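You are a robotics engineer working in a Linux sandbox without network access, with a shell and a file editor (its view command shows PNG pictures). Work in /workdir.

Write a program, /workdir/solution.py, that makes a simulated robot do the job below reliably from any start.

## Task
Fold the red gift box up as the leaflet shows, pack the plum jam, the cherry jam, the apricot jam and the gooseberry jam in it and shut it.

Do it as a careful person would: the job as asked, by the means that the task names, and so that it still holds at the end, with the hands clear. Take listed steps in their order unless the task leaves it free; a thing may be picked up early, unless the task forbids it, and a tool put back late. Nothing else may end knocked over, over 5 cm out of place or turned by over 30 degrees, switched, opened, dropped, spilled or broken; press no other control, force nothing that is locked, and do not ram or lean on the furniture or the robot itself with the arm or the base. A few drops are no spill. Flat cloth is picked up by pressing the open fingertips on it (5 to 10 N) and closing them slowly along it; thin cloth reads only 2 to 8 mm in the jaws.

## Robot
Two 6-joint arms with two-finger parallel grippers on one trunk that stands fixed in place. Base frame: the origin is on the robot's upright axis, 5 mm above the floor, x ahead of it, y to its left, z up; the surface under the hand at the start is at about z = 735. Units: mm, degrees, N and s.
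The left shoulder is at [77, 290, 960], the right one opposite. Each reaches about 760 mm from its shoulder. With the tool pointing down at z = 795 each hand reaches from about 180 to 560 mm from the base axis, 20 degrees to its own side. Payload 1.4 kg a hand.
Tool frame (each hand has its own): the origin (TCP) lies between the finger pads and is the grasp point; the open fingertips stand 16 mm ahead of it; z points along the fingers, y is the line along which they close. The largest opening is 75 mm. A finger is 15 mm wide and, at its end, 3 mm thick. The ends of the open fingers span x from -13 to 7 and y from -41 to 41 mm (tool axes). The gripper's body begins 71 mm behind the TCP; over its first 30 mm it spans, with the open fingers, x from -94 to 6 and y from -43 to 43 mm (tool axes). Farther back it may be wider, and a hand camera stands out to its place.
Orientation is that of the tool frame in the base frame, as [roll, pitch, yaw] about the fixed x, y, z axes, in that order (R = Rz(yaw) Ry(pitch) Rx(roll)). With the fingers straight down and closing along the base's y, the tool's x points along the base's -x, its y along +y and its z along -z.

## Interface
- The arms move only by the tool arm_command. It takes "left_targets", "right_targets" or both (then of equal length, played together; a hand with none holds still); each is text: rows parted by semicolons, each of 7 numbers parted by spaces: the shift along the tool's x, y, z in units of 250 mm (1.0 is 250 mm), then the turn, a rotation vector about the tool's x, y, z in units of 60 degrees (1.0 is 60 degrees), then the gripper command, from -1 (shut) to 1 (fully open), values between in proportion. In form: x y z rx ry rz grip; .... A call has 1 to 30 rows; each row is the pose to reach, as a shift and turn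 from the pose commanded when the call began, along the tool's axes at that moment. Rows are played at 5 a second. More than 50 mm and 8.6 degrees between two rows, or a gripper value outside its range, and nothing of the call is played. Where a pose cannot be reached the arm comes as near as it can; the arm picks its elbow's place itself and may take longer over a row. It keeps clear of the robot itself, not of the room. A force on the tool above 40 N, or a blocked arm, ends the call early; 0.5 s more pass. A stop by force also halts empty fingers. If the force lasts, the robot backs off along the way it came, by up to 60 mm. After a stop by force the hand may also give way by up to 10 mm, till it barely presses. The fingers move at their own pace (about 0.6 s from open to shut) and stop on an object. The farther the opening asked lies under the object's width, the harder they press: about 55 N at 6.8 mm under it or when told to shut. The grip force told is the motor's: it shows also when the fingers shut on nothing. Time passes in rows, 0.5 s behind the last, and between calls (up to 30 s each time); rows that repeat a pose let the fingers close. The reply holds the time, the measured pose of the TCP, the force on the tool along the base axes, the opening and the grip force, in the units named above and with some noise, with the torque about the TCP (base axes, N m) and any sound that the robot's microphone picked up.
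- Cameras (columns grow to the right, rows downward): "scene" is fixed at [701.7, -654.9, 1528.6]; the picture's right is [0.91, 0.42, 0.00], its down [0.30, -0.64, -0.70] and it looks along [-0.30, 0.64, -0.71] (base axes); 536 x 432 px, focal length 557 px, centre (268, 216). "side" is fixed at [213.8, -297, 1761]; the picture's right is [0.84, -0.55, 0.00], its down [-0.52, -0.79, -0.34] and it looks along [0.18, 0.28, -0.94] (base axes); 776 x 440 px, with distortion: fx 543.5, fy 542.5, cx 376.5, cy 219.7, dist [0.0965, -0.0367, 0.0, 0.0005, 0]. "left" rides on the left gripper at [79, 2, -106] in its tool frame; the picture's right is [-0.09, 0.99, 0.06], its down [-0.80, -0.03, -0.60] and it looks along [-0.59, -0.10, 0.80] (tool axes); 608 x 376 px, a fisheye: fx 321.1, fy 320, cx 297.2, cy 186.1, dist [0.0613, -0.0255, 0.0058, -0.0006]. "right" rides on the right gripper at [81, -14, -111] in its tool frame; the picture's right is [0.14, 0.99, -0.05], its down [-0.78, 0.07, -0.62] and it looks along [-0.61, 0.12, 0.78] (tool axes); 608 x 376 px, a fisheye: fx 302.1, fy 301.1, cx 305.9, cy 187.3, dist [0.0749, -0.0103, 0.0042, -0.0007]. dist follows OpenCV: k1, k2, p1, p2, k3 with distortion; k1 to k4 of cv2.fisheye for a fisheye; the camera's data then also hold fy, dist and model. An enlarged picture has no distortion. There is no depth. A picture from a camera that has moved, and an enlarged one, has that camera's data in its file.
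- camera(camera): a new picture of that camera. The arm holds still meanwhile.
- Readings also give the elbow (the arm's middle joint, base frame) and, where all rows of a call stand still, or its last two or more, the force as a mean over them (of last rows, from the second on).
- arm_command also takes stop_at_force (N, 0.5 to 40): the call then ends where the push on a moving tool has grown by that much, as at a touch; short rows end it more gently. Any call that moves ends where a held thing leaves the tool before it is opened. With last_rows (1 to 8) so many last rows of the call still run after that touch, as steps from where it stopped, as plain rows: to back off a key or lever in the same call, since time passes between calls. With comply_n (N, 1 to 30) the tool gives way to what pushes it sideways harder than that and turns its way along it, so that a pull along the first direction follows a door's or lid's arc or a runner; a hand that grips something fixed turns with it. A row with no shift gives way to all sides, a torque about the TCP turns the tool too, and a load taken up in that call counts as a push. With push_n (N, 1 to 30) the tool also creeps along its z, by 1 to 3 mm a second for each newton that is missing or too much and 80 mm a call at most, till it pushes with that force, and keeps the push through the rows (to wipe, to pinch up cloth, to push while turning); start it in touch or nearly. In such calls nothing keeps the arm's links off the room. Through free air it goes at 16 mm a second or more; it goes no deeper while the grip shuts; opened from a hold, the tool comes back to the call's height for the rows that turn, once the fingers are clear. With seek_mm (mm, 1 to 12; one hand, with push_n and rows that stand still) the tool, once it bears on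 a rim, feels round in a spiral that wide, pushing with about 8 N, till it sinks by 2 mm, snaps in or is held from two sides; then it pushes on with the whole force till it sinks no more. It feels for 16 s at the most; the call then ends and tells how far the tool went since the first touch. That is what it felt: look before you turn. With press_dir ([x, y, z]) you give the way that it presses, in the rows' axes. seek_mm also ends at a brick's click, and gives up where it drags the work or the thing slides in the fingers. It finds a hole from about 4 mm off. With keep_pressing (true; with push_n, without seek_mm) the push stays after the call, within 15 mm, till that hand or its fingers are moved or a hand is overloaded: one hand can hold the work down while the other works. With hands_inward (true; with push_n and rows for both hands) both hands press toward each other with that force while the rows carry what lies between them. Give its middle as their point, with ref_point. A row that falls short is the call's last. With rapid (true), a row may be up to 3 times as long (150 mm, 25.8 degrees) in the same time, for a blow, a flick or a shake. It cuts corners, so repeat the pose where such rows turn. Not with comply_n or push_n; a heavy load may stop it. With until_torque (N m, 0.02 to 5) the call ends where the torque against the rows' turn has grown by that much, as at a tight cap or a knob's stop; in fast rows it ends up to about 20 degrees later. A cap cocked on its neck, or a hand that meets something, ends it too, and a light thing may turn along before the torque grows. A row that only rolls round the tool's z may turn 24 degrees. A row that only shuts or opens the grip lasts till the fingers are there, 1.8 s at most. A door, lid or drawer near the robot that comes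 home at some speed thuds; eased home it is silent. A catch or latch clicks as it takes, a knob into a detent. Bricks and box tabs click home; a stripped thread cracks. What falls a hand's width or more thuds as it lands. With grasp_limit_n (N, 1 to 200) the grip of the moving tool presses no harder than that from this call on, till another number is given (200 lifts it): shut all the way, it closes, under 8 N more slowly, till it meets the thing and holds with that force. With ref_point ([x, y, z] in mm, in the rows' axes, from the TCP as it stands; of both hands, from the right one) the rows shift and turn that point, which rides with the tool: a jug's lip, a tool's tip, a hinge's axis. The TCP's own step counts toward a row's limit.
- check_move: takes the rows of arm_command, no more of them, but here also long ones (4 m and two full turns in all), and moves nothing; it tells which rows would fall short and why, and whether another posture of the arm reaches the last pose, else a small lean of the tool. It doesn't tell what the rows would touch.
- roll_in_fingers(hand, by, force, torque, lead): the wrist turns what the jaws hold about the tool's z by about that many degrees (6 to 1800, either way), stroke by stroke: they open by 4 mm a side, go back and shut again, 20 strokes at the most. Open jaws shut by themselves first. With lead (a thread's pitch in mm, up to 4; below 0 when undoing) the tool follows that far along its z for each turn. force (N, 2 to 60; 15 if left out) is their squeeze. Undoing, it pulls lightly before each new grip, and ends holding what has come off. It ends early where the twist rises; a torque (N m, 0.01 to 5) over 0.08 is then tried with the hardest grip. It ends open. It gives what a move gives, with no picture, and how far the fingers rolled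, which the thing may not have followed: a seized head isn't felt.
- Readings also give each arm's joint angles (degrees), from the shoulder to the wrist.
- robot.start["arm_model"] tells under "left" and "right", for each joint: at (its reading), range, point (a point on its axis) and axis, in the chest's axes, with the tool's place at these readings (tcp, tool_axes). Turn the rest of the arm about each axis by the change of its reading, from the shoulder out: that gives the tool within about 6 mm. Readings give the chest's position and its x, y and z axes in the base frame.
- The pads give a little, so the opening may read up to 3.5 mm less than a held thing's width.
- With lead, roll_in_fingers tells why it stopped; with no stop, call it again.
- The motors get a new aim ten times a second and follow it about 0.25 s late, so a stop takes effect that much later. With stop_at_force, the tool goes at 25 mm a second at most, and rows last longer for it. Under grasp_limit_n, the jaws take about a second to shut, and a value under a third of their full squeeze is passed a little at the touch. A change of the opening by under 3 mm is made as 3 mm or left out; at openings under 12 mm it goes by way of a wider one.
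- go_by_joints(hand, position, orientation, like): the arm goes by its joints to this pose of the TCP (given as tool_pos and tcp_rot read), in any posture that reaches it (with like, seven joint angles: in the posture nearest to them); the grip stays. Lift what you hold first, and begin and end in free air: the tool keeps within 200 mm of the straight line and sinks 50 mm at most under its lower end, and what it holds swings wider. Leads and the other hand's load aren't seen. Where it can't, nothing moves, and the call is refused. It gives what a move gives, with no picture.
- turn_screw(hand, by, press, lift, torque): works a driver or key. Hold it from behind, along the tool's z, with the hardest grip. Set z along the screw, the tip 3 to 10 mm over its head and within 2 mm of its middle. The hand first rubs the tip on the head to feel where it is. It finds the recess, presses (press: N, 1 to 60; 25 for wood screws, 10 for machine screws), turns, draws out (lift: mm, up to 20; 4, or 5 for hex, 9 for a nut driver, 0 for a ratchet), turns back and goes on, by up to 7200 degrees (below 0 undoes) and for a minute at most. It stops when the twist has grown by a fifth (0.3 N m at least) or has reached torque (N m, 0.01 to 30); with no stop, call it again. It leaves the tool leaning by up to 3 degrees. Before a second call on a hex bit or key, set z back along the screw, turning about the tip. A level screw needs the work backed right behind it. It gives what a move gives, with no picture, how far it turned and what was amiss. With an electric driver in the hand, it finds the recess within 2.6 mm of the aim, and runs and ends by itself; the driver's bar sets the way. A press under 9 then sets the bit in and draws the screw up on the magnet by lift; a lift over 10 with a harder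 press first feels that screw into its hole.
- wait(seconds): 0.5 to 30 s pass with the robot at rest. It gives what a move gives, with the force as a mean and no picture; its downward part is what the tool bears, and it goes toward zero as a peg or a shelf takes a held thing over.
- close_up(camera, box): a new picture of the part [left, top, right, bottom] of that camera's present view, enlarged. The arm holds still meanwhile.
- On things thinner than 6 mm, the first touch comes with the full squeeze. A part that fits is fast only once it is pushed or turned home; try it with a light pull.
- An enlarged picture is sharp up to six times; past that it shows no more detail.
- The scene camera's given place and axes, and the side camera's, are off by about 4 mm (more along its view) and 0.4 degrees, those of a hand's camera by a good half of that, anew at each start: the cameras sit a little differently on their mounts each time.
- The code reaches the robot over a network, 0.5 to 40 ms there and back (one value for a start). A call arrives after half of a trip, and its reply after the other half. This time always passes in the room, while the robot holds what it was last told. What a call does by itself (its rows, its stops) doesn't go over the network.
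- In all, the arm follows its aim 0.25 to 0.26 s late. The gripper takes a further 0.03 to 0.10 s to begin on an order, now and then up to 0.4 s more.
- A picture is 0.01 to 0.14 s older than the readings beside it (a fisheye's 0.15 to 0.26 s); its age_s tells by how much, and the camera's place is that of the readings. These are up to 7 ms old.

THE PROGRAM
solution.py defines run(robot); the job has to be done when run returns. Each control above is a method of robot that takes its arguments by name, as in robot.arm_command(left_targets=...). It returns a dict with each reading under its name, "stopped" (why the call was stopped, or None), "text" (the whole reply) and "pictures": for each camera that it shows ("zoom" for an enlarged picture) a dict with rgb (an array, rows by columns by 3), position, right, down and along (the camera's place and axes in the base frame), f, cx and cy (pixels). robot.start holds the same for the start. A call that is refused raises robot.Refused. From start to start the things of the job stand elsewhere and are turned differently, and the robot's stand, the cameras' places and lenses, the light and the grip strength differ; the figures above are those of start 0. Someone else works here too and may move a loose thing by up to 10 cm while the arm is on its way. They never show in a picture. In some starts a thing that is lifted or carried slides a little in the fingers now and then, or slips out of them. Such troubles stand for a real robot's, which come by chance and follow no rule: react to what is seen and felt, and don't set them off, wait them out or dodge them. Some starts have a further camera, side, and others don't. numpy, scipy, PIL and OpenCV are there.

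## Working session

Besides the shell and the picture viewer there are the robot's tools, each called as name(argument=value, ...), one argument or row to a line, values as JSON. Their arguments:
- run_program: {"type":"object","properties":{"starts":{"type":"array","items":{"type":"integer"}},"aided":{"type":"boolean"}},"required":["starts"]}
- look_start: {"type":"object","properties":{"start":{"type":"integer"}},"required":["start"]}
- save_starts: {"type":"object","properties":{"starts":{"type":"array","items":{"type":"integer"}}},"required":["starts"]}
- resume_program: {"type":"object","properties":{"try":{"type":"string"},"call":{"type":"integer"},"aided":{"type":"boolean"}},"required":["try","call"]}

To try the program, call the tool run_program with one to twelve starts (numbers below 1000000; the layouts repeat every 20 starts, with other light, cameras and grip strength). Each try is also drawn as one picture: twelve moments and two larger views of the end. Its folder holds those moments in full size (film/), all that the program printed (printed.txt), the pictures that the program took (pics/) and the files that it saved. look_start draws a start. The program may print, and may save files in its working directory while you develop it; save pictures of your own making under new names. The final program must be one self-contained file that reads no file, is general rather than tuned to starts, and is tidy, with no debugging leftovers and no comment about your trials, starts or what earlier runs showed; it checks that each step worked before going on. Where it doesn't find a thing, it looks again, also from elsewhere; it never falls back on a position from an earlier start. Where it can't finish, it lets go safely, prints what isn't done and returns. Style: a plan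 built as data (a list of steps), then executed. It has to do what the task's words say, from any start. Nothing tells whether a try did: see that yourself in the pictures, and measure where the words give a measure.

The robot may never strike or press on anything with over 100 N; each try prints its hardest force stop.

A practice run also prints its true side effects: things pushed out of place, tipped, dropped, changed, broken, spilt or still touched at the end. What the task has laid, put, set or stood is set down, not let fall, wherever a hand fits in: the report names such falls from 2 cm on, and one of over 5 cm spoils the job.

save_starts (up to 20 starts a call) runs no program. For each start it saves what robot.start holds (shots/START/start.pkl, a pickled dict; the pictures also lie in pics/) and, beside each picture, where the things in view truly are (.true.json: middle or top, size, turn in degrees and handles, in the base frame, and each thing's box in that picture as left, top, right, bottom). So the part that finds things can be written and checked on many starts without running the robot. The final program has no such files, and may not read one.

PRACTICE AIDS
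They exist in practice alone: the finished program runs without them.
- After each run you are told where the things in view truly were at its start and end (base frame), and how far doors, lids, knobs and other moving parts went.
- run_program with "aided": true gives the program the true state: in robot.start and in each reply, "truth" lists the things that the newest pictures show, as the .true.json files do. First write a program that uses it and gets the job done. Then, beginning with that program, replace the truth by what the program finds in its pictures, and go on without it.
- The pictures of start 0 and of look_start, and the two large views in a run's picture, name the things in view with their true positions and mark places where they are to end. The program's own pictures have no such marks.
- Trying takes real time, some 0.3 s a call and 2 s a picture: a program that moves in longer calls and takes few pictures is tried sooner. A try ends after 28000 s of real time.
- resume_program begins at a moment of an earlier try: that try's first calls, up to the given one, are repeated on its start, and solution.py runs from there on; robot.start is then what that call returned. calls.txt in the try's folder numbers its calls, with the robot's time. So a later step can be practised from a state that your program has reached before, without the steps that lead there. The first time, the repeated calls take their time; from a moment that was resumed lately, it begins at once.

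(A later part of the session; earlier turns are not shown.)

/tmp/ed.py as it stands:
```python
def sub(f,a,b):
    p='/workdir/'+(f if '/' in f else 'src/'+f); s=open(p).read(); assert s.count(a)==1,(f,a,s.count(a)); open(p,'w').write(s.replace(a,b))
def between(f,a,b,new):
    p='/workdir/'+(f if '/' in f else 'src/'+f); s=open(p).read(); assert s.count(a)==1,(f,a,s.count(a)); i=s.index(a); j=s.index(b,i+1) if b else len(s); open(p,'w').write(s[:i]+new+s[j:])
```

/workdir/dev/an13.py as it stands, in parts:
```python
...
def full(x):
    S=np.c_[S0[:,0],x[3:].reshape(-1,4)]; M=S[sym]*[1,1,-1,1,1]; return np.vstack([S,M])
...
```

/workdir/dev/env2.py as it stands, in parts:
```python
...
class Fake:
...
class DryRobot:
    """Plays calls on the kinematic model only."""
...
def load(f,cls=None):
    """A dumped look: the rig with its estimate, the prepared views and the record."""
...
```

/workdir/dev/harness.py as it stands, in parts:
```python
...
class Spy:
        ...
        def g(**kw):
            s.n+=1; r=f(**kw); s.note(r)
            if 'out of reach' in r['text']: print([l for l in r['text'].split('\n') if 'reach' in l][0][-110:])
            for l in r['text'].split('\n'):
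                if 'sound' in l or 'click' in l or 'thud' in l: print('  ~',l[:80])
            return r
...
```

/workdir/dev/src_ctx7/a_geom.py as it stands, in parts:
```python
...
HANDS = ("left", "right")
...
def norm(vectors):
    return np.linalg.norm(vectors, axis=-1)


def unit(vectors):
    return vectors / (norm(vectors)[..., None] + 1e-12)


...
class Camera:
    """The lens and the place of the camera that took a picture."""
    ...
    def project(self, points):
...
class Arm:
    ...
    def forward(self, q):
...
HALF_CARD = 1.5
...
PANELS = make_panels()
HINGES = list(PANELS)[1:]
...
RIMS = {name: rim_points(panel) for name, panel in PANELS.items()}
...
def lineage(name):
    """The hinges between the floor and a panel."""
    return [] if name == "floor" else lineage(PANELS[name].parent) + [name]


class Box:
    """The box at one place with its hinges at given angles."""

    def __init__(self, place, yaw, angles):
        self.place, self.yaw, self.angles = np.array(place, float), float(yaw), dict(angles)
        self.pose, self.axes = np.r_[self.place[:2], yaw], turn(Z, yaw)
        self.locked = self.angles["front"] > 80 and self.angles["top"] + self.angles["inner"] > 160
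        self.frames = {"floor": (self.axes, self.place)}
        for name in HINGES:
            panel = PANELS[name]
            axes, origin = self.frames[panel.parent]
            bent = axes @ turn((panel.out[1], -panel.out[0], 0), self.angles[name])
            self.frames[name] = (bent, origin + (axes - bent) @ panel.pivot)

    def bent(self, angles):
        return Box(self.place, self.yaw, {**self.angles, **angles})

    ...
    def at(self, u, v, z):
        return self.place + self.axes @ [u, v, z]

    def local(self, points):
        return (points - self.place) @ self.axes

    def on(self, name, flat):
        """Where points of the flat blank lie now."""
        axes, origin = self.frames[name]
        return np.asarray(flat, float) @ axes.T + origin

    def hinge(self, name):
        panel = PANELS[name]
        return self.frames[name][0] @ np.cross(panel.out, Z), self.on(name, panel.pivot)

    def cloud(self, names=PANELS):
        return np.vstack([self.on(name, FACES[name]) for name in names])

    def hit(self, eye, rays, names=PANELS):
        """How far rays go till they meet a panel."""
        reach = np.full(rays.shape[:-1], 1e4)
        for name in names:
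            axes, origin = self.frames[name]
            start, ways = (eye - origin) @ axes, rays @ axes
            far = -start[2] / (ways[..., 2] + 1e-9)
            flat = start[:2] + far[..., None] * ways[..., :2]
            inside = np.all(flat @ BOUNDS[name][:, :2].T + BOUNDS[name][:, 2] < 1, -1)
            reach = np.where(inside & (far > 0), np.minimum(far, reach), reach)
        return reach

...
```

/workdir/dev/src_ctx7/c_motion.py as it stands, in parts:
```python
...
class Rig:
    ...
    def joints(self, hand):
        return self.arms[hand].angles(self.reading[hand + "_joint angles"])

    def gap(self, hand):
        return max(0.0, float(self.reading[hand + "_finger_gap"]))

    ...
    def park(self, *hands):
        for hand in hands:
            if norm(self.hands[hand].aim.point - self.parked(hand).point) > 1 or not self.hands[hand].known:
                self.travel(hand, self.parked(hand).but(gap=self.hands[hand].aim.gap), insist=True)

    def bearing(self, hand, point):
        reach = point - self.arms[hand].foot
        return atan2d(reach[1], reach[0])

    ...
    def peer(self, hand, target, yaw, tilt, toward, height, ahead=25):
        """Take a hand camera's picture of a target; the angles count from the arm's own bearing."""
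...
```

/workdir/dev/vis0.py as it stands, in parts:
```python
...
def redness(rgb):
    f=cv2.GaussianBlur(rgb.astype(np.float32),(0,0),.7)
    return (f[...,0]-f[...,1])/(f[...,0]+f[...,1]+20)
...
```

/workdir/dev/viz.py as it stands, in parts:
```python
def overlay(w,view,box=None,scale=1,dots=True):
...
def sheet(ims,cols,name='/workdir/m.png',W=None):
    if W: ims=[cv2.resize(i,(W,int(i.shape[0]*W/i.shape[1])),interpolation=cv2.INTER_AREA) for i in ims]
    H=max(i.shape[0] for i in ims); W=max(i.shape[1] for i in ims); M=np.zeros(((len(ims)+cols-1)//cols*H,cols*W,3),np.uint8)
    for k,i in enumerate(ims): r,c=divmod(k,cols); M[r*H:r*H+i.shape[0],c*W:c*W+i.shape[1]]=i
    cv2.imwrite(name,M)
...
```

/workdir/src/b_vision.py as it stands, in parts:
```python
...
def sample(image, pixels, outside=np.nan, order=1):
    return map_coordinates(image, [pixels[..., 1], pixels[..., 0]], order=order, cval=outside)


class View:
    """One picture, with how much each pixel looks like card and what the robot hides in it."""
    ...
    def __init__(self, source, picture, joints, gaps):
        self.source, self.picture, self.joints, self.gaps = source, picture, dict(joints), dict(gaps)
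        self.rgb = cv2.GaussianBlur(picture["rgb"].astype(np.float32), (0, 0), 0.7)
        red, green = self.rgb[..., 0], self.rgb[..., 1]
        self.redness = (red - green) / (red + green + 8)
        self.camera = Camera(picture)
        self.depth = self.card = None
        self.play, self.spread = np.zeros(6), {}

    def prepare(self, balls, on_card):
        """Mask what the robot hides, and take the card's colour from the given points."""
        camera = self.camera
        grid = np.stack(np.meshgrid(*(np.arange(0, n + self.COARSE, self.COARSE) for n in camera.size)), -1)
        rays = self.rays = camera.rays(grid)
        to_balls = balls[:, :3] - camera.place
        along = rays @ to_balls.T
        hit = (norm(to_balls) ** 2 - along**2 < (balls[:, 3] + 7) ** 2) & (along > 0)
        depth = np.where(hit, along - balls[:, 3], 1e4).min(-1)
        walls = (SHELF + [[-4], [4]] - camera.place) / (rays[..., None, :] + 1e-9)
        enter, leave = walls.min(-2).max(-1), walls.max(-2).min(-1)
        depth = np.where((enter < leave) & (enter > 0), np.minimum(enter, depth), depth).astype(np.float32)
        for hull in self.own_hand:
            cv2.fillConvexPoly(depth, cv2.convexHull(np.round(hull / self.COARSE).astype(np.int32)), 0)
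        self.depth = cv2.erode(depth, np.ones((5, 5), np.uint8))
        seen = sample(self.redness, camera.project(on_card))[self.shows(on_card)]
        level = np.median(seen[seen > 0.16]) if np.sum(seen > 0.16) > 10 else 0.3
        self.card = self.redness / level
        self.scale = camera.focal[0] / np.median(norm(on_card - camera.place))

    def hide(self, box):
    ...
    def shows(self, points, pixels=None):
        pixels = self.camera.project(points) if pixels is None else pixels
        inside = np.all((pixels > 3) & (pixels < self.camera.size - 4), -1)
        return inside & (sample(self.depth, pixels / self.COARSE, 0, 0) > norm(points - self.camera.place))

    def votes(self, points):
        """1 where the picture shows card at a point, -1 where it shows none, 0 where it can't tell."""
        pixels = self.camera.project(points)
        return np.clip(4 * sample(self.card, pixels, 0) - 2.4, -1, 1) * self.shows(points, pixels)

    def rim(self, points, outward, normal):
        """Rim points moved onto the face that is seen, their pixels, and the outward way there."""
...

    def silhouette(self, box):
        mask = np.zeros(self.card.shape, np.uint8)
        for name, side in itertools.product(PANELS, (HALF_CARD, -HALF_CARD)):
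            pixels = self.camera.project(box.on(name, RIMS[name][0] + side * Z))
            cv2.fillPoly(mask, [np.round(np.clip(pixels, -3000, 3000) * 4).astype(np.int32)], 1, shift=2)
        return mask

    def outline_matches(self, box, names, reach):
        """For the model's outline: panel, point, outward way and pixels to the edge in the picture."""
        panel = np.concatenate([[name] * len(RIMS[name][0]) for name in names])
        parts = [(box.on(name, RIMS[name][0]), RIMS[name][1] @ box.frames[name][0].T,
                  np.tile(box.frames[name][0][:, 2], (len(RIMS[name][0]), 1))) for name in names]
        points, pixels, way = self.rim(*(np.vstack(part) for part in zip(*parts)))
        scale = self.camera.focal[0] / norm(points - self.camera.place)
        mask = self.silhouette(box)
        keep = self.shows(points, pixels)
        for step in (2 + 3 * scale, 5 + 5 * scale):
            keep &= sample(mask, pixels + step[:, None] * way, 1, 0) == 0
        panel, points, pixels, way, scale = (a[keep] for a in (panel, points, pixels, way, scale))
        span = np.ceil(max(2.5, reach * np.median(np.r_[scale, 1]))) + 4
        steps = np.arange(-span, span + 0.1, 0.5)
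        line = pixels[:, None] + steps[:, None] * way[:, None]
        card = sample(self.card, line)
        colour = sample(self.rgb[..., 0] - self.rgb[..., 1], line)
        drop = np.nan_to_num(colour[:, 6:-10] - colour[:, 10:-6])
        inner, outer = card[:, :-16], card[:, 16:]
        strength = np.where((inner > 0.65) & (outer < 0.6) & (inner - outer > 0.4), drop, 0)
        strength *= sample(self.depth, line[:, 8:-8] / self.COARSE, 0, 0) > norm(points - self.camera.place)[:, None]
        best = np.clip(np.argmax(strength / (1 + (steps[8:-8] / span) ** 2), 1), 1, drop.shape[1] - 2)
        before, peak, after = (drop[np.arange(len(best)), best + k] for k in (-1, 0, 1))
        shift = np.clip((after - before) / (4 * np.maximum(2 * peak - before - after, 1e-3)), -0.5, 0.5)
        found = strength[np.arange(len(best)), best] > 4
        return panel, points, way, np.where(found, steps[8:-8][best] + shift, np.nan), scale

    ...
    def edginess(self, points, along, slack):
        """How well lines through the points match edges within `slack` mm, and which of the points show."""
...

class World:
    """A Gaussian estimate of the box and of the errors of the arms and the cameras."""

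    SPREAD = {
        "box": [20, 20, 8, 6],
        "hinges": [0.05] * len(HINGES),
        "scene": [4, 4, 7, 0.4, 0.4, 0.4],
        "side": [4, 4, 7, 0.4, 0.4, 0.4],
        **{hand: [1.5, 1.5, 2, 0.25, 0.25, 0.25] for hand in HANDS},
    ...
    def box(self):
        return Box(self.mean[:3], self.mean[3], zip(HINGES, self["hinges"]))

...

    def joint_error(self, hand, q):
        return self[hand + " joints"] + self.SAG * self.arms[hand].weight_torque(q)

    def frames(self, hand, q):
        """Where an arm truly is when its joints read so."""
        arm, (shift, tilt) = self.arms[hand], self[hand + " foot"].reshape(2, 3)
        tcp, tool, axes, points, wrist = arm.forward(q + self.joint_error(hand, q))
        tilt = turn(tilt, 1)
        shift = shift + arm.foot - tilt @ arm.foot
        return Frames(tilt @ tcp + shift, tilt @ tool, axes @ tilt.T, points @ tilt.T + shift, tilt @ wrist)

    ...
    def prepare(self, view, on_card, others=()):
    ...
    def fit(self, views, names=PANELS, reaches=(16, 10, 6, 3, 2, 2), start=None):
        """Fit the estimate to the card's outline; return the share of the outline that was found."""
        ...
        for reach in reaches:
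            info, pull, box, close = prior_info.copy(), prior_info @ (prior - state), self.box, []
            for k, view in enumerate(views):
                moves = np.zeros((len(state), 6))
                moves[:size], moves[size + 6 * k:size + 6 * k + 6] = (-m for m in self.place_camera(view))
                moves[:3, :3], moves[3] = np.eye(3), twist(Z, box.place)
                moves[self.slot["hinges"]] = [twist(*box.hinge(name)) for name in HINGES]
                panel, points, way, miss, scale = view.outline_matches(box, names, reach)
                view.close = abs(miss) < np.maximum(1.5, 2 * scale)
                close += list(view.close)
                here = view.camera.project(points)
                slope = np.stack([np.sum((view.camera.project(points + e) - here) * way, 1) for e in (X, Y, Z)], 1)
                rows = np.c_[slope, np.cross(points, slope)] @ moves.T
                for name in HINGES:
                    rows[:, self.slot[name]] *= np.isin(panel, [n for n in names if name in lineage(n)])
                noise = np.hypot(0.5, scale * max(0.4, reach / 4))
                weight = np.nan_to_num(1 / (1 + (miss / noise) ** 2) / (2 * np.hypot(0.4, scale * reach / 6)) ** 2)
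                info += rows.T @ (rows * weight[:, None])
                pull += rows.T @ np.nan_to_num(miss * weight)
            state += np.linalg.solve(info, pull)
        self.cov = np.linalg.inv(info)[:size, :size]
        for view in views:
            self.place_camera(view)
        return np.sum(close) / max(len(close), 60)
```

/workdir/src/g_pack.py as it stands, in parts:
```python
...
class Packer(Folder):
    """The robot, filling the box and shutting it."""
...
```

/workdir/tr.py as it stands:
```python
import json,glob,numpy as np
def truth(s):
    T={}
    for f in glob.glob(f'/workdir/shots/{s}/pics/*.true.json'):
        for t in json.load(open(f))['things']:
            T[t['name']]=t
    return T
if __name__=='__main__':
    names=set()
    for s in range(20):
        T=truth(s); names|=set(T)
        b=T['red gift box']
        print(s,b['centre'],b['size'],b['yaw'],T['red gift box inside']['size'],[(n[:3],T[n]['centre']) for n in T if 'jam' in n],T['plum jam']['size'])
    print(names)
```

View /workdir/m.png

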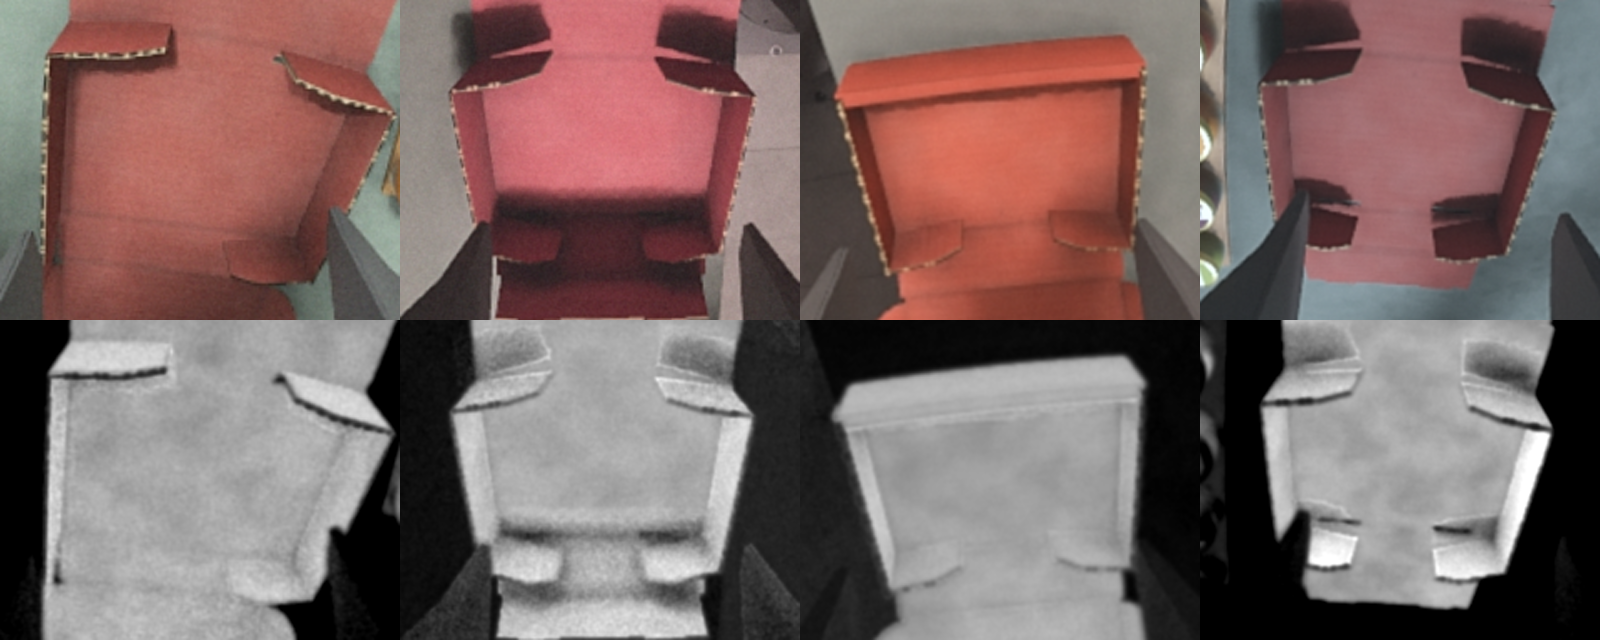

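```bash
cd /workdir; python3 - <<'E'
exec(open('/workdir/ed.py').read())
a='src/a_geom.py'; b='src/b_vision.py'; d='src/d_watch.py'
sub(a,'''    return [] if name == "floor" else lineage(PANELS[name].parent) + [name]
''','''    return [] if name == "floor" else lineage(PANELS[name].parent) + [name]


def borne_by(hinges):
    """The panels that some hinges move, and the others."""
    moved = [name for name in PANELS if set(lineage(name)) & set(hinges)]
    return moved, [name for name in PANELS if name not in moved]
''')
sub(a,'self.locked = self.angles["front"] > 80 and self.angles["top"] + self.angles["inner"] > 160','self.locked = self.angles["front"] > 80')
sub(a,'''    def hit(self, eye''','''    def rims(self, names):
        """Points along the outlines of some panels, with the outward direction and the normal at each."""
        parts = [(self.on(name, points), outward @ axes.T, np.tile(axes[:, 2], (len(points), 1)))
                 for name in names for (points, outward), (axes, _) in [(RIMS[name], self.frames[name])]]
        return [np.vstack(part) for part in zip(*parts)]

    def hit(self, eye''')
between(b,"    def silhouette(self","        scale = self.camera.focal[0] / norm(points",'''    def silhouette(self, box, names=PANELS, faces=(HALF_CARD, -HALF_CARD)):
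        mask = np.zeros(self.card.shape, np.uint8)
        for name, face in itertools.product(names, faces):
            pixels = self.camera.project(box.on(name, RIMS[name][0] + face * Z))
            cv2.fillPoly(mask, [np.round(np.clip(pixels, -3000, 3000) * 4).astype(np.int32)], 1, shift=2)
        return mask

    def cover(self, mask):
        """By how many square centimetres the card under a mask outweighs all else there."""
        return cv2.mean(self.ballot, mask)[0] * cv2.countNonZero(mask) / (10 * self.scale) ** 2

    def rim_support(self, box, names, slack):
        """How far the edges of some panels that ought to show do so."""
        points, outward, normal = box.rims(names)
        sight = points - self.camera.place
        values, shown = self.edginess(points, np.cross(normal, outward), slack)
        return np.sum((values - 0.25)[shown & (box.hit(self.camera.place, unit(sight)) > norm(sight) - 4)])

    def outline_matches(self, box, names, reach):
        """For the model's outline: panel, point, outward way and pixels to the edge in the picture."""
        panel = np.concatenate([[name] * len(RIMS[name][0]) for name in names])
        points, pixels, way = self.rim(*box.rims(names))
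''')
sub(b,'''        self.scale = camera.focal[0] / np.median(norm(on_card - camera.place))
''','''        distance = np.median(norm(on_card - camera.place))
        self.scale = camera.focal[0] / distance
        clear = (self.depth > distance).repeat(self.COARSE, 0).repeat(self.COARSE, 1)
        self.ballot = np.clip(4 * self.card - 2.4, -1, 1) * clear[:camera.size[1], :camera.size[0]]
''')
sub(b,"return np.clip(4 * sample(self.card, pixels, 0) - 2.4, -1, 1) * self.shows(points, pixels)","return sample(self.ballot, pixels, 0) * self.shows(points, pixels)")
sub(b,"self.depth = self.card = None","self.rays = self.depth = self.card = self.ballot = self.scale = self.own_hand = None")
sub(b,"""                view.close = abs(miss) < np.maximum(1.5, 2 * scale)
                close += list(view.close)
""","""                close += list(abs(miss) < np.maximum(1.5, 2 * scale))
""")
sub(b,"np.isin(panel, [n for n in names if name in lineage(n)])","np.isin(panel, borne_by([name])[0])")
sub(b,'''    def joint_error(self''','''    def loosen(self, shift, bend):
        """Keep what is known of the robot; the box may have been shifted and bent by about so much."""
        spread = np.full(len(self.mean), 0.01)
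        spread[[0, 1, 3]], spread[self.slot["hinges"]] = (shift, shift, shift / 3), bend
        self.cov = np.diag(spread**2)

    def joint_error(self''')
open(b,'a').write('''
    def search(self, views, names, step, weight):
        """Try all angles of one hinge, or of two in a row; a change costs `weight` for every ten degrees."""
        box, (moved, steady) = self.box, borne_by(names)
        taken = [view.silhouette(box, steady) for view in views]
        rated = []
        for angles in itertools.product(*(range(-12, SWING.get(name, 125), step) for name in names)):
            shape = box.bent(dict(zip(names, angles)))
            if "inner" in names:
                shape = shape.bent(dict.fromkeys(("top", "inner"), angles[-1] / 2))
            change = sum(abs(shape.angles[name] - box.angles[name]) for name in HINGES) / 10
            cover = sum(view.cover(cv2.subtract(view.silhouette(shape, moved, [0]), mask)) for view, mask in zip(views, taken))
            rated.append((COVER * cover - weight * change, shape))
        best = sorted(rated, key=first)[-70:]
        _, shape = max(((rating + sum(view.rim_support(shape, moved, step / 2) for view in views), shape)
                        for rating, shape in best), key=first)
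        self.mean[self.slot["hinges"]] = [shape.angles[name] for name in HINGES]

    def track(self, views, names):
        """Follow the box after some hinges were bent; return the share of its outline that was found."""
        self.loosen(15, 0.01)
        self.fit(views, borne_by(names)[1], (25, 16, 10, 6, 3))
        for group in SEARCHES:
            if set(group) & set(names):
                self.search(views, group, 3 * len(group), 0.2)
                self.loosen(2, 4)
                self.fit(views, reaches=(8, 4, 2))
        self.loosen(2, 4)
        return self.fit(views, reaches=(4, 3, 2))
''')
s=open(b).read().replace("        return np.sum(close) / max(len(close), 60)\n\n\n\n","        return np.sum(close) / max(len(close), 60)\n\n")+"\n\n"; open(b,'w').write(s)
sub(b,'''class World:''','''COVER = 2
SWING = {"front": 100, "inner": 190, "back": 100, "lid": 105}
SEARCHES = [("front", "inner"), ("back", "lid"), *((name,) for name in HINGES[5:])]


class World:''')
E
cat > dev/an51.py <<'E'
exec(open('/workdir/dev/env2.py').read())
AB={n:(''.join(w[0] for w in n.split()).upper() if ' ' in n else n) for n in HINGES}
def one(f,only):
    d=pickle.load(open(f,'rb')); g=Packer(Fake(0)); g,vs,d=load(f); w=g.world; tr=w.box; w.mean=d['before'][0].copy()
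    vs=[View(*v) for v in d['views'] if not only or v[0] in only]
    if norm(tr.pose-w.box.pose)>15 and not d['names']: w.mean[[0,1,3]]=tr.pose+[8,-8,3]
    for v in vs: w.prepare(v,w.box.cloud())
    t=time.process_time(); s=w.track(vs,d['names']); b=w.box
    e={n:b.angles[n]-tr.angles[n] for n in HINGES}; e['inner']+=e.pop('top')
    return '%s %s s%.2f p%.1f/%.1f %s %.0fs'%(f[-8:-4],'%s=%d'%(AB[d['names'][0]],tr.angles[d['names'][0]]) if d['names'] else '-',s,norm((b.pose-tr.pose)[:2]),b.yaw-tr.yaw,' '.join('%s%+d'%(AB[n],v) for n,v in e.items() if abs(v)>3.5),time.process_time()-t)
if __name__=='__main__':
    r=sys.argv[1]; only=sys.argv[2].split(',') if len(sys.argv)>2 and sys.argv[2] else None
    print(r,' | '.join(one(f,only) for f in sorted(glob.glob(f'runs/{r}/look*.pkl'))))
E
export OMP_NUM_THREADS=1 OPENBLAS_NUM_THREADS=1; python3 dev/an51.py 071_start12 left,right & python3 dev/an51.py 071_start6 left,right > /tmp/o2; wait; cat /tmp/o2
```

```text
071_start12 0107 LS=22 s1.00 p1.0/-0.1 RW-3 0s | 0137 LS=39 s1.00 p1.4/-0.4  0s | 0163 - s1.00 p1.3/-0.5  0s | 0189 - s1.00 p1.5/-0.5  0s | 0216 LS=77 s1.00 p0.8/-0.3  0s | 0242 - s1.00 p0.8/-0.6  0s | 0268 - s1.00 p0.6/-0.2  0s | 0294 - s1.00 p1.5/-0.4  0s | 0314 - s1.00 p0.8/-0.5  0s | 0343 LS=82 s0.99 p1.1/-0.6  0s | 0374 RS=19 s0.99 p1.3/-0.6 LW+3 RS+4 0s | 0405 RS=36 s1.00 p1.0/0.1  0s | 0432 RS=77 s0.99 p1.3/-0.6  0s | 0459 RS=85 s0.98 p0.9/-0.0  0s | 0486 LFE=84 s0.98 p0.6/0.1  0s | 0513 RFE=80 s0.98 p1.4/-0.5  0s | 0540 LBE=82 s0.97 p1.2/-0.7  0s | 0567 RBE=83 s0.95 p1.1/0.2  0s | 0596 front=0 s0.96 p1.7/-0.0  1s | 0625 front=0 s0.97 p0.9/-0.7  1s | 0657 front=52 s0.85 p1.1/-0.6  1s | 0683 - s0.86 p1.3/-0.9  0s | 0709 - s0.87 p0.9/-0.4 front-3 0s | 0735 - s0.87 p1.3/0.0  0s | 0761 - s0.87 p1.5/-0.5  0s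 | 0781 - s0.88 p1.3/-0.5  0s | 0801 - s0.87 p1.4/-0.8  0s | 0811 front=49 s0.83 p1.0/-0.8  1s | 0853 front=89 s0.88 p1.3/-1.0 inner+6 LFE-8 RFE-9 1s | 0876 LBE=100 s0.89 p1.7/-0.2 inner+6 LFE-5 RFE-4 0s | 0899 RBE=100 s0.90 p1.2/-0.8 inner+6 LFE-5 RFE-5 0s | 0928 back=0 s0.91 p1.9/-0.6 inner-16 LFE-5 RFE-5 1s | 0959 back=46 s0.74 p5.0/-1.0 front+8 inner+6 back-9 lid+11 flap-10 LS+7 1s | 0975 - s0.81 p2.9/-0.2 LFE-3 RFE-4 0s | 1009 LW=59 s0.75 p2.4/-0.3 inner-30 LFE-4 LBE-5 RS-4 RFE-5 1s | 1032 LW=99 s0.77 p3.1/-0.3 inner-30 back-3 lid+3 flap+3 LFE-3 LBE-4 RFE-4 1s | 1069 RW=65 s0.78 p2.3/-0.1 flap+4 LFE-3 LBE-6 RS-4 RFE-5 1s | 1092 RW=99 s0.72 p1.4/-0.1 back+4 lid-3 flap-3 LFE-4 LBE-6 RS-6 RFE-5 RW-22 1s | 1119 flap=55 s0.78 p3.9/-0.0 front+3 inner+6 back-6 lid+7 flap+25 LFE-3 LBE-5 LW-3 RFE-4 RW+9 1s | 1143 - s0.75 p2.5/-0.2 LFE-3 RFE-4 0s | 1179 - s0.72 p2.5/-0.1 LFE-3 RFE-4 0s | 1219 - s0.74 p2.5/-0.3 LFE-3 RFE-4 0s | 1254 - s0.77 p2.6/-0.3 LFE-3 RFE-4 0s | 1301 lid=51 s0.80 p5.5/-0.7 back+12 lid-15 flap+5 LFE-5 LBE+7 LW+24 RFE-6 RBE+8 1s | 1321 - s0.82 p1.8/-0.4 LFE-4 RFE-4 0s | 1348 flap=45 s0.78 p4.0/-0.2 front+4 inner+6 back-7 lid+8 LBE-4 RFE-3 1s | 1388 lid=94 s0.70 p1.9/-0.8 inner+6 lid-4 flap-21 LFE-3 LBE-4 LW-23 RFE-4 RW-16 1s
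071_start6 0106 - s1.00 p1.0/-0.0  0s | 0132 - s1.00 p1.3/-0.1  0s | 0157 LS=0 s1.00 p1.2/-0.2  0s | 0188 LS=20 s1.00 p1.3/0.5  0s | 0218 LS=35 s1.00 p1.5/0.2  0s | 0246 LS=74 s0.99 p1.0/0.5  0s | 0273 LS=82 s0.99 p1.4/0.5  0s | 0299 - s0.99 p1.3/0.1  0s | 0325 - s0.99 p1.1/0.6  0s | 0351 - s0.99 p0.6/0.6  0s | 0377 - s0.99 p1.0/-0.0  0s | 0403 - s1.00 p1.1/0.3  0s | 0423 - s1.00 p1.2/-0.2  0s | 0433 RS=0 s0.99 p0.9/-0.2  0s | 0465 RS=28 s1.00 p1.2/-0.2  0s | 0493 RS=76 s0.99 p0.4/-0.3  0s | 0522 RS=85 s0.98 p0.9/-0.1  0s | 0553 LFE=79 s0.97 p0.7/-0.4  0s | 0580 RFE=80 s0.98 p1.3/0.5  0s | 0607 LBE=78 s0.98 p0.6/-0.2  0s | 0634 RBE=82 s0.97 p0.2/-0.0  0s | 0662 front=0 s0.97 p0.9/-0.0  1s | 0694 front=52 s0.87 p1.6/-0.1 inner-3 LFE-5 RFE-5 1s | 0734 front=52 s0.87 p1.6/-0.0 inner-15 RFE-6 1s | 0779 front=89 s0.89 p0.7/0.3 inner+6 LFE-7 RFE-7 1s | 0802 LBE=99 s0.89 p0.6/-0.0 inner+6 lid+4 LFE-5 RFE-4 0s | 0825 RBE=99 s0.89 p0.2/0.4 inner+6 lid+3 LFE-5 RFE-4 0s | 0853 back=0 s0.90 p1.2/0.4 inner-27 flap-3 LFE-5 RFE-5 1s | 0884 back=45 s0.81 p2.0/-0.0 front+4 inner+6 back-5 lid+6 flap+79 LFE-3 RFE-4 RW+3 1s | 0918 LW=58 s0.78 p1.8/0.5 front+3 inner+6 back-4 lid+5 flap+13 LFE-4 LW-18 RFE-3 1s | 0941 LW=99 s0.80 p1.7/0.6 inner-30 back-6 lid+7 LFE-4 LW-36 RFE-4 RW+5 1s | 0978 RW=65 s0.79 p2.0/-0.1 inner-31 back-4 lid+4 flap-3 LFE-4 RFE-4 1s | 1001 RW=69 s0.82 p2.3/-0.1 inner-31 back-4 lid+5 flap+3 LFE-4 LW+8 RFE-4 1s | 1024 RW=69 s0.82 p2.1/-0.1 inner-31 back-4 lid+4 flap+5 LFE-4 LW+8 RFE-4 1s | 1047 RW=69 s0.83 p2.3/-0.0 inner-30 back-5 lid+6 flap+4 LFE-4 LW+8 RFE-4 1s | 1070 RW=99 s0.80 p1.7/0.0 inner-30 back-6 lid+7 LFE-4 LW+8 RFE-4 RW+14 1s | 1093 flap=55 s0.77 p1.3/0.4 front+4 inner+6 back-6 lid+8 flap+29 LFE-3 RFE-4 1s | 1120 - s0.82 p1.1/0.1 LFE-4 RFE-3 0s | 1143 - s0.82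 p1.3/0.2 LFE-4 RFE-3 0s | 1177 - s0.81 p1.0/0.1 LFE-4 RFE-3 0s | 1213 - s0.82 p1.1/0.1 LFE-4 RFE-3 0s | 1233 - s0.82 p1.3/0.2 LFE-3 RFE-3 0s | 1256 - s0.78 p0.5/0.2 back-3 lid-3 LFE-4 RFE-3 0s | 1276 - s0.83 p1.4/0.2 LFE-3 RFE-3 0s | 1313 - s0.79 p1.5/0.2 LFE-4 RFE-3 0s | 1351 - s0.84 p1.0/0.0 LFE-4 RFE-3 0s | 1396 lid=93 s0.82 p0.7/-0.3 inner+7 flap+21 LFE-3 LBE+4 LW-24 RBE+9 RW-26 1s
```

```bash
cd /workdir; cat > dev/an52.py <<'E'
exec(open('/workdir/dev/env2.py').read())
A=[]
for a in sys.argv[1:]:
    r,k,src=a.split(':'); f=f'runs/{r}/look{k}.pkl'; g,vs,d=load(f); w=g.world; b=w.box
    v=[v for v in vs if v.source==src][0]; w.loosen(.5,.01); w.fit([v],reaches=(4,3,2)); b=w.box
    P=v.camera.project(b.cloud()); lo=np.maximum(P.min(0)-15,0).astype(int); hi=(P.max(0)+15).astype(int); k=560/max(hi-lo)
    im=cv2.resize(v.picture['rgb'][lo[1]:hi[1],lo[0]:hi[0],::-1],None,fx=k,fy=k,interpolation=cv2.INTER_CUBIC); im=(255*(im/255)**.7).astype(np.uint8)
    panel,pts,way,miss,sc=v.outline_matches(b,PANELS,4)
    for q,m in zip(v.camera.project(pts),miss): cv2.circle(im,tuple(((q-lo+.5)*k).astype(int).tolist()),1,(255,0,0) if np.isnan(m) else (0,255,0) if abs(m)<1 else (0,255,255),-1)
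    A.append(im)
sheet(A,len(A))
TN={'front':'front wall','top':'wall top','inner':'inner wall','back':'back wall','lid':'lid','flap':'lid flap','left wing':'left lid wing','right wing':'right lid wing'}
t=d['T']['red gift box']; b=Box(t['centre'],t['yaw']-180,b.angles)
for n in HINGES:
    t=d['T'].get('red gift box '+TN.get(n,n),{})
    if 'pivot' in t: print(n,t['now'],b.local(np.array(t['pivot'])),b.local(b.hinge(n)[1]))
E
python3 dev/an52.py 071_start12:1009:left 071_start12:1009:right 071_start12:1009:scene
```

```text
front 89.4 [ 0.1 76.7  0. ] [ 0.  76.5  0. ]
top 87.2 [ 0.1 76.7 51. ] [-0.  77.  51.1]
inner 91.9 [ 0.3 70.6 51. ] [ 0.  70.4 51.5]
back 40.6 [ -0.1 -76.7   0. ] [  0.  -76.6   0. ]
lid 22.7 [   0.  -115.5   33. ] [  -0.  -115.5   33.3]
flap 20.8 [   0.4 -179.8  161. ] [   0.  -179.7  161. ]
left side 89.3 [92.   0.1  0. ] [91.5 -0.   0. ]
left front ear 89.6 [91.9 72.7 26. ] [ 90.4  73.2 -91.5]
left back ear 99.9 [ 92.3 -73.4  26. ] [ 90.4 -73.2 -91.5]
left wing 59.4 [  86.5 -147.2   97. ] [ 87.  -58.1 -80.9]
right side 89.3 [-91.    0.1   0. ] [-91.5   0.    0. ]
right front ear 89.6 [-91.3  73.6  26. ] [-90.4  73.2 -91.5]
right back ear 99.8 [-91.9 -72.7  26. ] [-90.4 -73.2 -91.5]
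right wing 0.1 [ -87.3 -147.4   97. ] [-87.  -58.1 -80.9]
```

View /workdir/m.png

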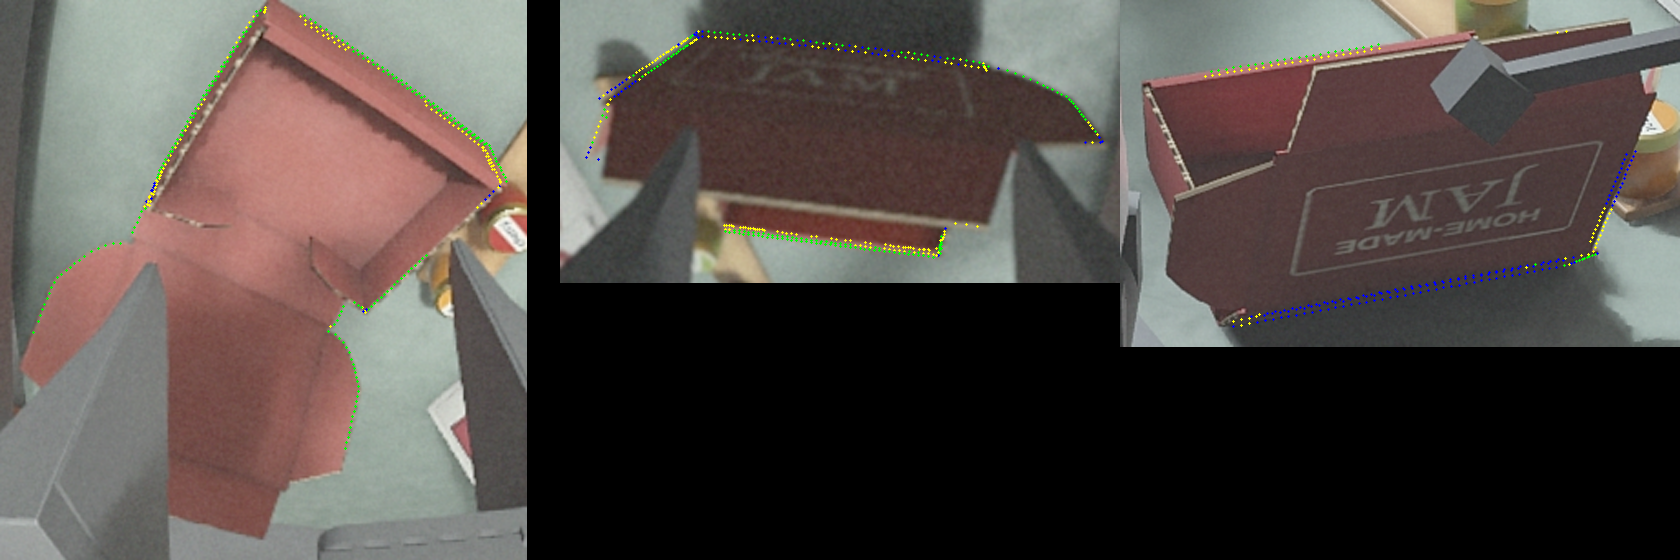

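```bash
cd /workdir; cat > dev/an53.py <<'E'
exec(open('/workdir/dev/env2.py').read())
bins=[0,40,60,80,110,160,240,600]
for r in ('071_start12','071_start6','071_start15','070_start1','070_start2','070_start17'):
    f=sorted(glob.glob(f'runs/{r}/look*.pkl'))[-6]; g,vs,d=load(f); b=g.world.box
    for v in vs:
        m=v.silhouette(b); ok=v.ballot!=0; i=(cv2.erode(m,np.ones((9,9)))>0)&ok; o=(cv2.dilate(m,np.ones((9,9)))==0)&(cv2.dilate(m,np.ones((41,41)))>0)&ok; L=v.rgb[...,0]+v.rgb[...,1]
        F=lambda mk:' '.join('%3d'%(100*np.median(v.redness[k])) if (k:=mk&(L>a)&(L<=c)).sum()>100 else '  .' for a,c in zip(bins,bins[1:]))
        print(r[4:],v.source[:2],F(i),'|',F(o),'| lvl %d'%(100*np.median(v.redness[v.card!=0]/v.card[v.card!=0])))
E
python3 dev/an53.py
cat > dev/synth.py <<'E'
def synth(g,hand,box):
    """A picture of the box's silhouette from a hand's camera as the arm stands."""
    st=g.robot.start; p=dict(st['pictures'][hand]); a=g.arms[hand]; f0=a.forward(a.angles(st[hand+'_joint angles'])); f=a.forward(g.joints(hand)); R=f.tool@f0.tool.T
    p['position']=f.tcp+R@(np.array(p['position'])-f0.tcp)
    for k in('right','down','along'): p[k]=R@np.array(p[k])
    c=Camera(p); im=np.full(p['rgb'].shape,120,np.uint8)
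    for n in sorted(PANELS,key=lambda n:-norm(box.cloud([n]).mean(0)-c.place)-999*(n=='floor')):
        N=box.frames[n][0][:,2]; s=np.sign((c.place-box.cloud([n])[0])@N); P=np.round(c.project(box.on(n,RIMS[n][0]+1.5*s*Z))).astype(np.int32); cv2.fillPoly(im,[P],(np.array([180,90,90])*(.75+.25*s*N@[.4,.3,.86])).tolist())
    p['rgb']=im
    return View(hand,p,{h:g.joints(h) for h in HANDS},{h:g.gap(h) for h in HANDS})
E
cat > dev/an54.py <<'E'
exec(open('/workdir/dev/env2.py').read()); exec(open('/workdir/dev/synth.py').read())
r=DryRobot(0); g=r.g=Packer(r); g.snap=lambda h:synth(g,h,g.world.box); w=g.world; w.mean[:4]=361,-15,736,-6
for n in HINGES: w.mean[w.slot[n]]={'back':44,'lid':24,'flap':50,'left wing':62,'right wing':99}.get(n,90)
g.park(*HANDS); ims=[]; m0=w.mean.copy()
for hand,v,z,yaw,tilt,toward,h,ahead in eval(sys.argv[1]):
    b=w.box; t=b.at(0,v,z); B=g.bearing(hand,t)
    try: vw=g.peer(hand,t,b.yaw+yaw-B,tilt,b.yaw+toward-B,h,ahead)
    except Trouble as e: print(e); continue
    g.park(hand); w.prepare(vw,b.cloud()); w.loosen(3,20); w.fit([vw],reaches=(2,)); s=np.sqrt(np.diag(w.cov)); w.mean=m0.copy()
    print(hand,vw.joints[hand].round(),b.local(vw.camera.place).round(),[int(s[w.slot[n]]*10)/10 for n in('back','lid','flap','left wing','right wing')]); ims.append(overlay(w,vw,scale=.6))
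sheet(ims,4)
E
python3 dev/an54.py '[("left",-60,50,-90,20,-90,270,45),("left",-60,50,-90,35,-90,270,40),("left",-60,50,0,25,-90,270,45),("left",-60,50,0,40,-90,270,45),("right",-100,60,0,10,90,270,45),("right",-100,60,0,25,90,270,45),("right",-100,60,0,25,20,270,30),("right",-100,60,45,25,45,270,30)]'
```

```text
start12 sc   .   .  13  19   5  23   4 |   .  -1  -1  -2  -2  -5  -6 | lvl 19
start12 si   .   .  13  20  23  23  22 |   .   .   .  -4  -4  -6  -6 | lvl 23
start12 le   .   .   .  18  24  26  25 |   .   .   .   .  -4  -4  -4 | lvl 26
start6 sc   .   .   .   .  28  26  26 |   .   .   .   1   1  -4   . | lvl 26
start6 si   .   .  11  23  30  27  28 |   .   .   1   2   3  -1   0 | lvl 28
start6 le   .   .   .  17  25  27  26 |   .   .   .   0   0  -5  -5 | lvl 27
start15 sc   .   .   2  20   .   .   2 |   .   0   0   .   .   .   3 | lvl 30
start15 si   .   .  12  19  29  29  30 |   .   .   .   1   5   4   0 | lvl 30
start15 le   .   .   .  27  32  32  32 |   .   .   .   5   5   1   1 | lvl 33
start1 sc   .   .   .  27  29  25  22 |   .   .   .  -3  -4  -4  -4 | lvl 23
start1 si   .   .  14  23  29  25  24 |   .   .   .   0   0  -1  -1 | lvl 24
start1 le   .   .   .  20  27  24  22 |   .   .   .   .  -2  -2  -2 | lvl 23
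start1 ri   .   .  17  24  37  26  24 |   .   .   0   0  10  -1  -1 | lvl 24
start2 sc   .   .   .  26  28  26  25 |   .   .   .   .   3  -3  -2 | lvl 26
start2 si   .   .   6  17  27  23  21 |   .   .  -1  -1  -1  -5  -5 | lvl 23
start17 sc   .   .   .   .   .   .  -2 |   .   .   .  -4  -6  -4  -1 | lvl 30
start17 si   .   0  10  20  26  26  25 |   .   .  -3   6  -5  -6  -5 | lvl 25
start17 le   .   .   .  25  32  32  29 |   .   .   0   3  -2  -1  10 | lvl 29
start17 ri   .   .   .  28  20  17  13 |   .   3   3   3   2   0   0 | lvl 27
left [ 39.  17. -18. -12. -15. -43.] [-53. 181. 375.] [2.7, 3.5, 1.9, 2.6, 18.5]
left [ 21.  14.  -3. -20. -35. -73.] [  5. 259. 302.] [2.4, 3.3, 1.9, 1.1, 1.1]
left [ 31.  20. -19. -11. -23.  27.] [-122.  104.  405.] [2.0, 2.3, 1.2, 2.9, 18.6]
left [ 15.  13.   4. -23. -40.  12.] [-121.  191.  351.] [2.3, 2.7, 1.4, 1.5, 18.7]
right [-17. -12.   6.  -9.  13. -24.] [-181. -222.  423.] [1.5, 1.7, 1.0, 1.5, 16.0]
right [ -2. -13.  12. -10.  24.   1.] [-167. -293.  396.] [1.1, 1.2, 1.6, 17.8, 19.1]
right [-50. -24.  20. -16. -15. -54.] [-262. -171.  372.] [1.0, 1.2, 1.1, 1.5, 16.5]
right [-26. -27.  22. -18.   6.  13.] [-183. -302.  372.] [1.5, 1.6, 3.8, 18.3, 19.7]
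```

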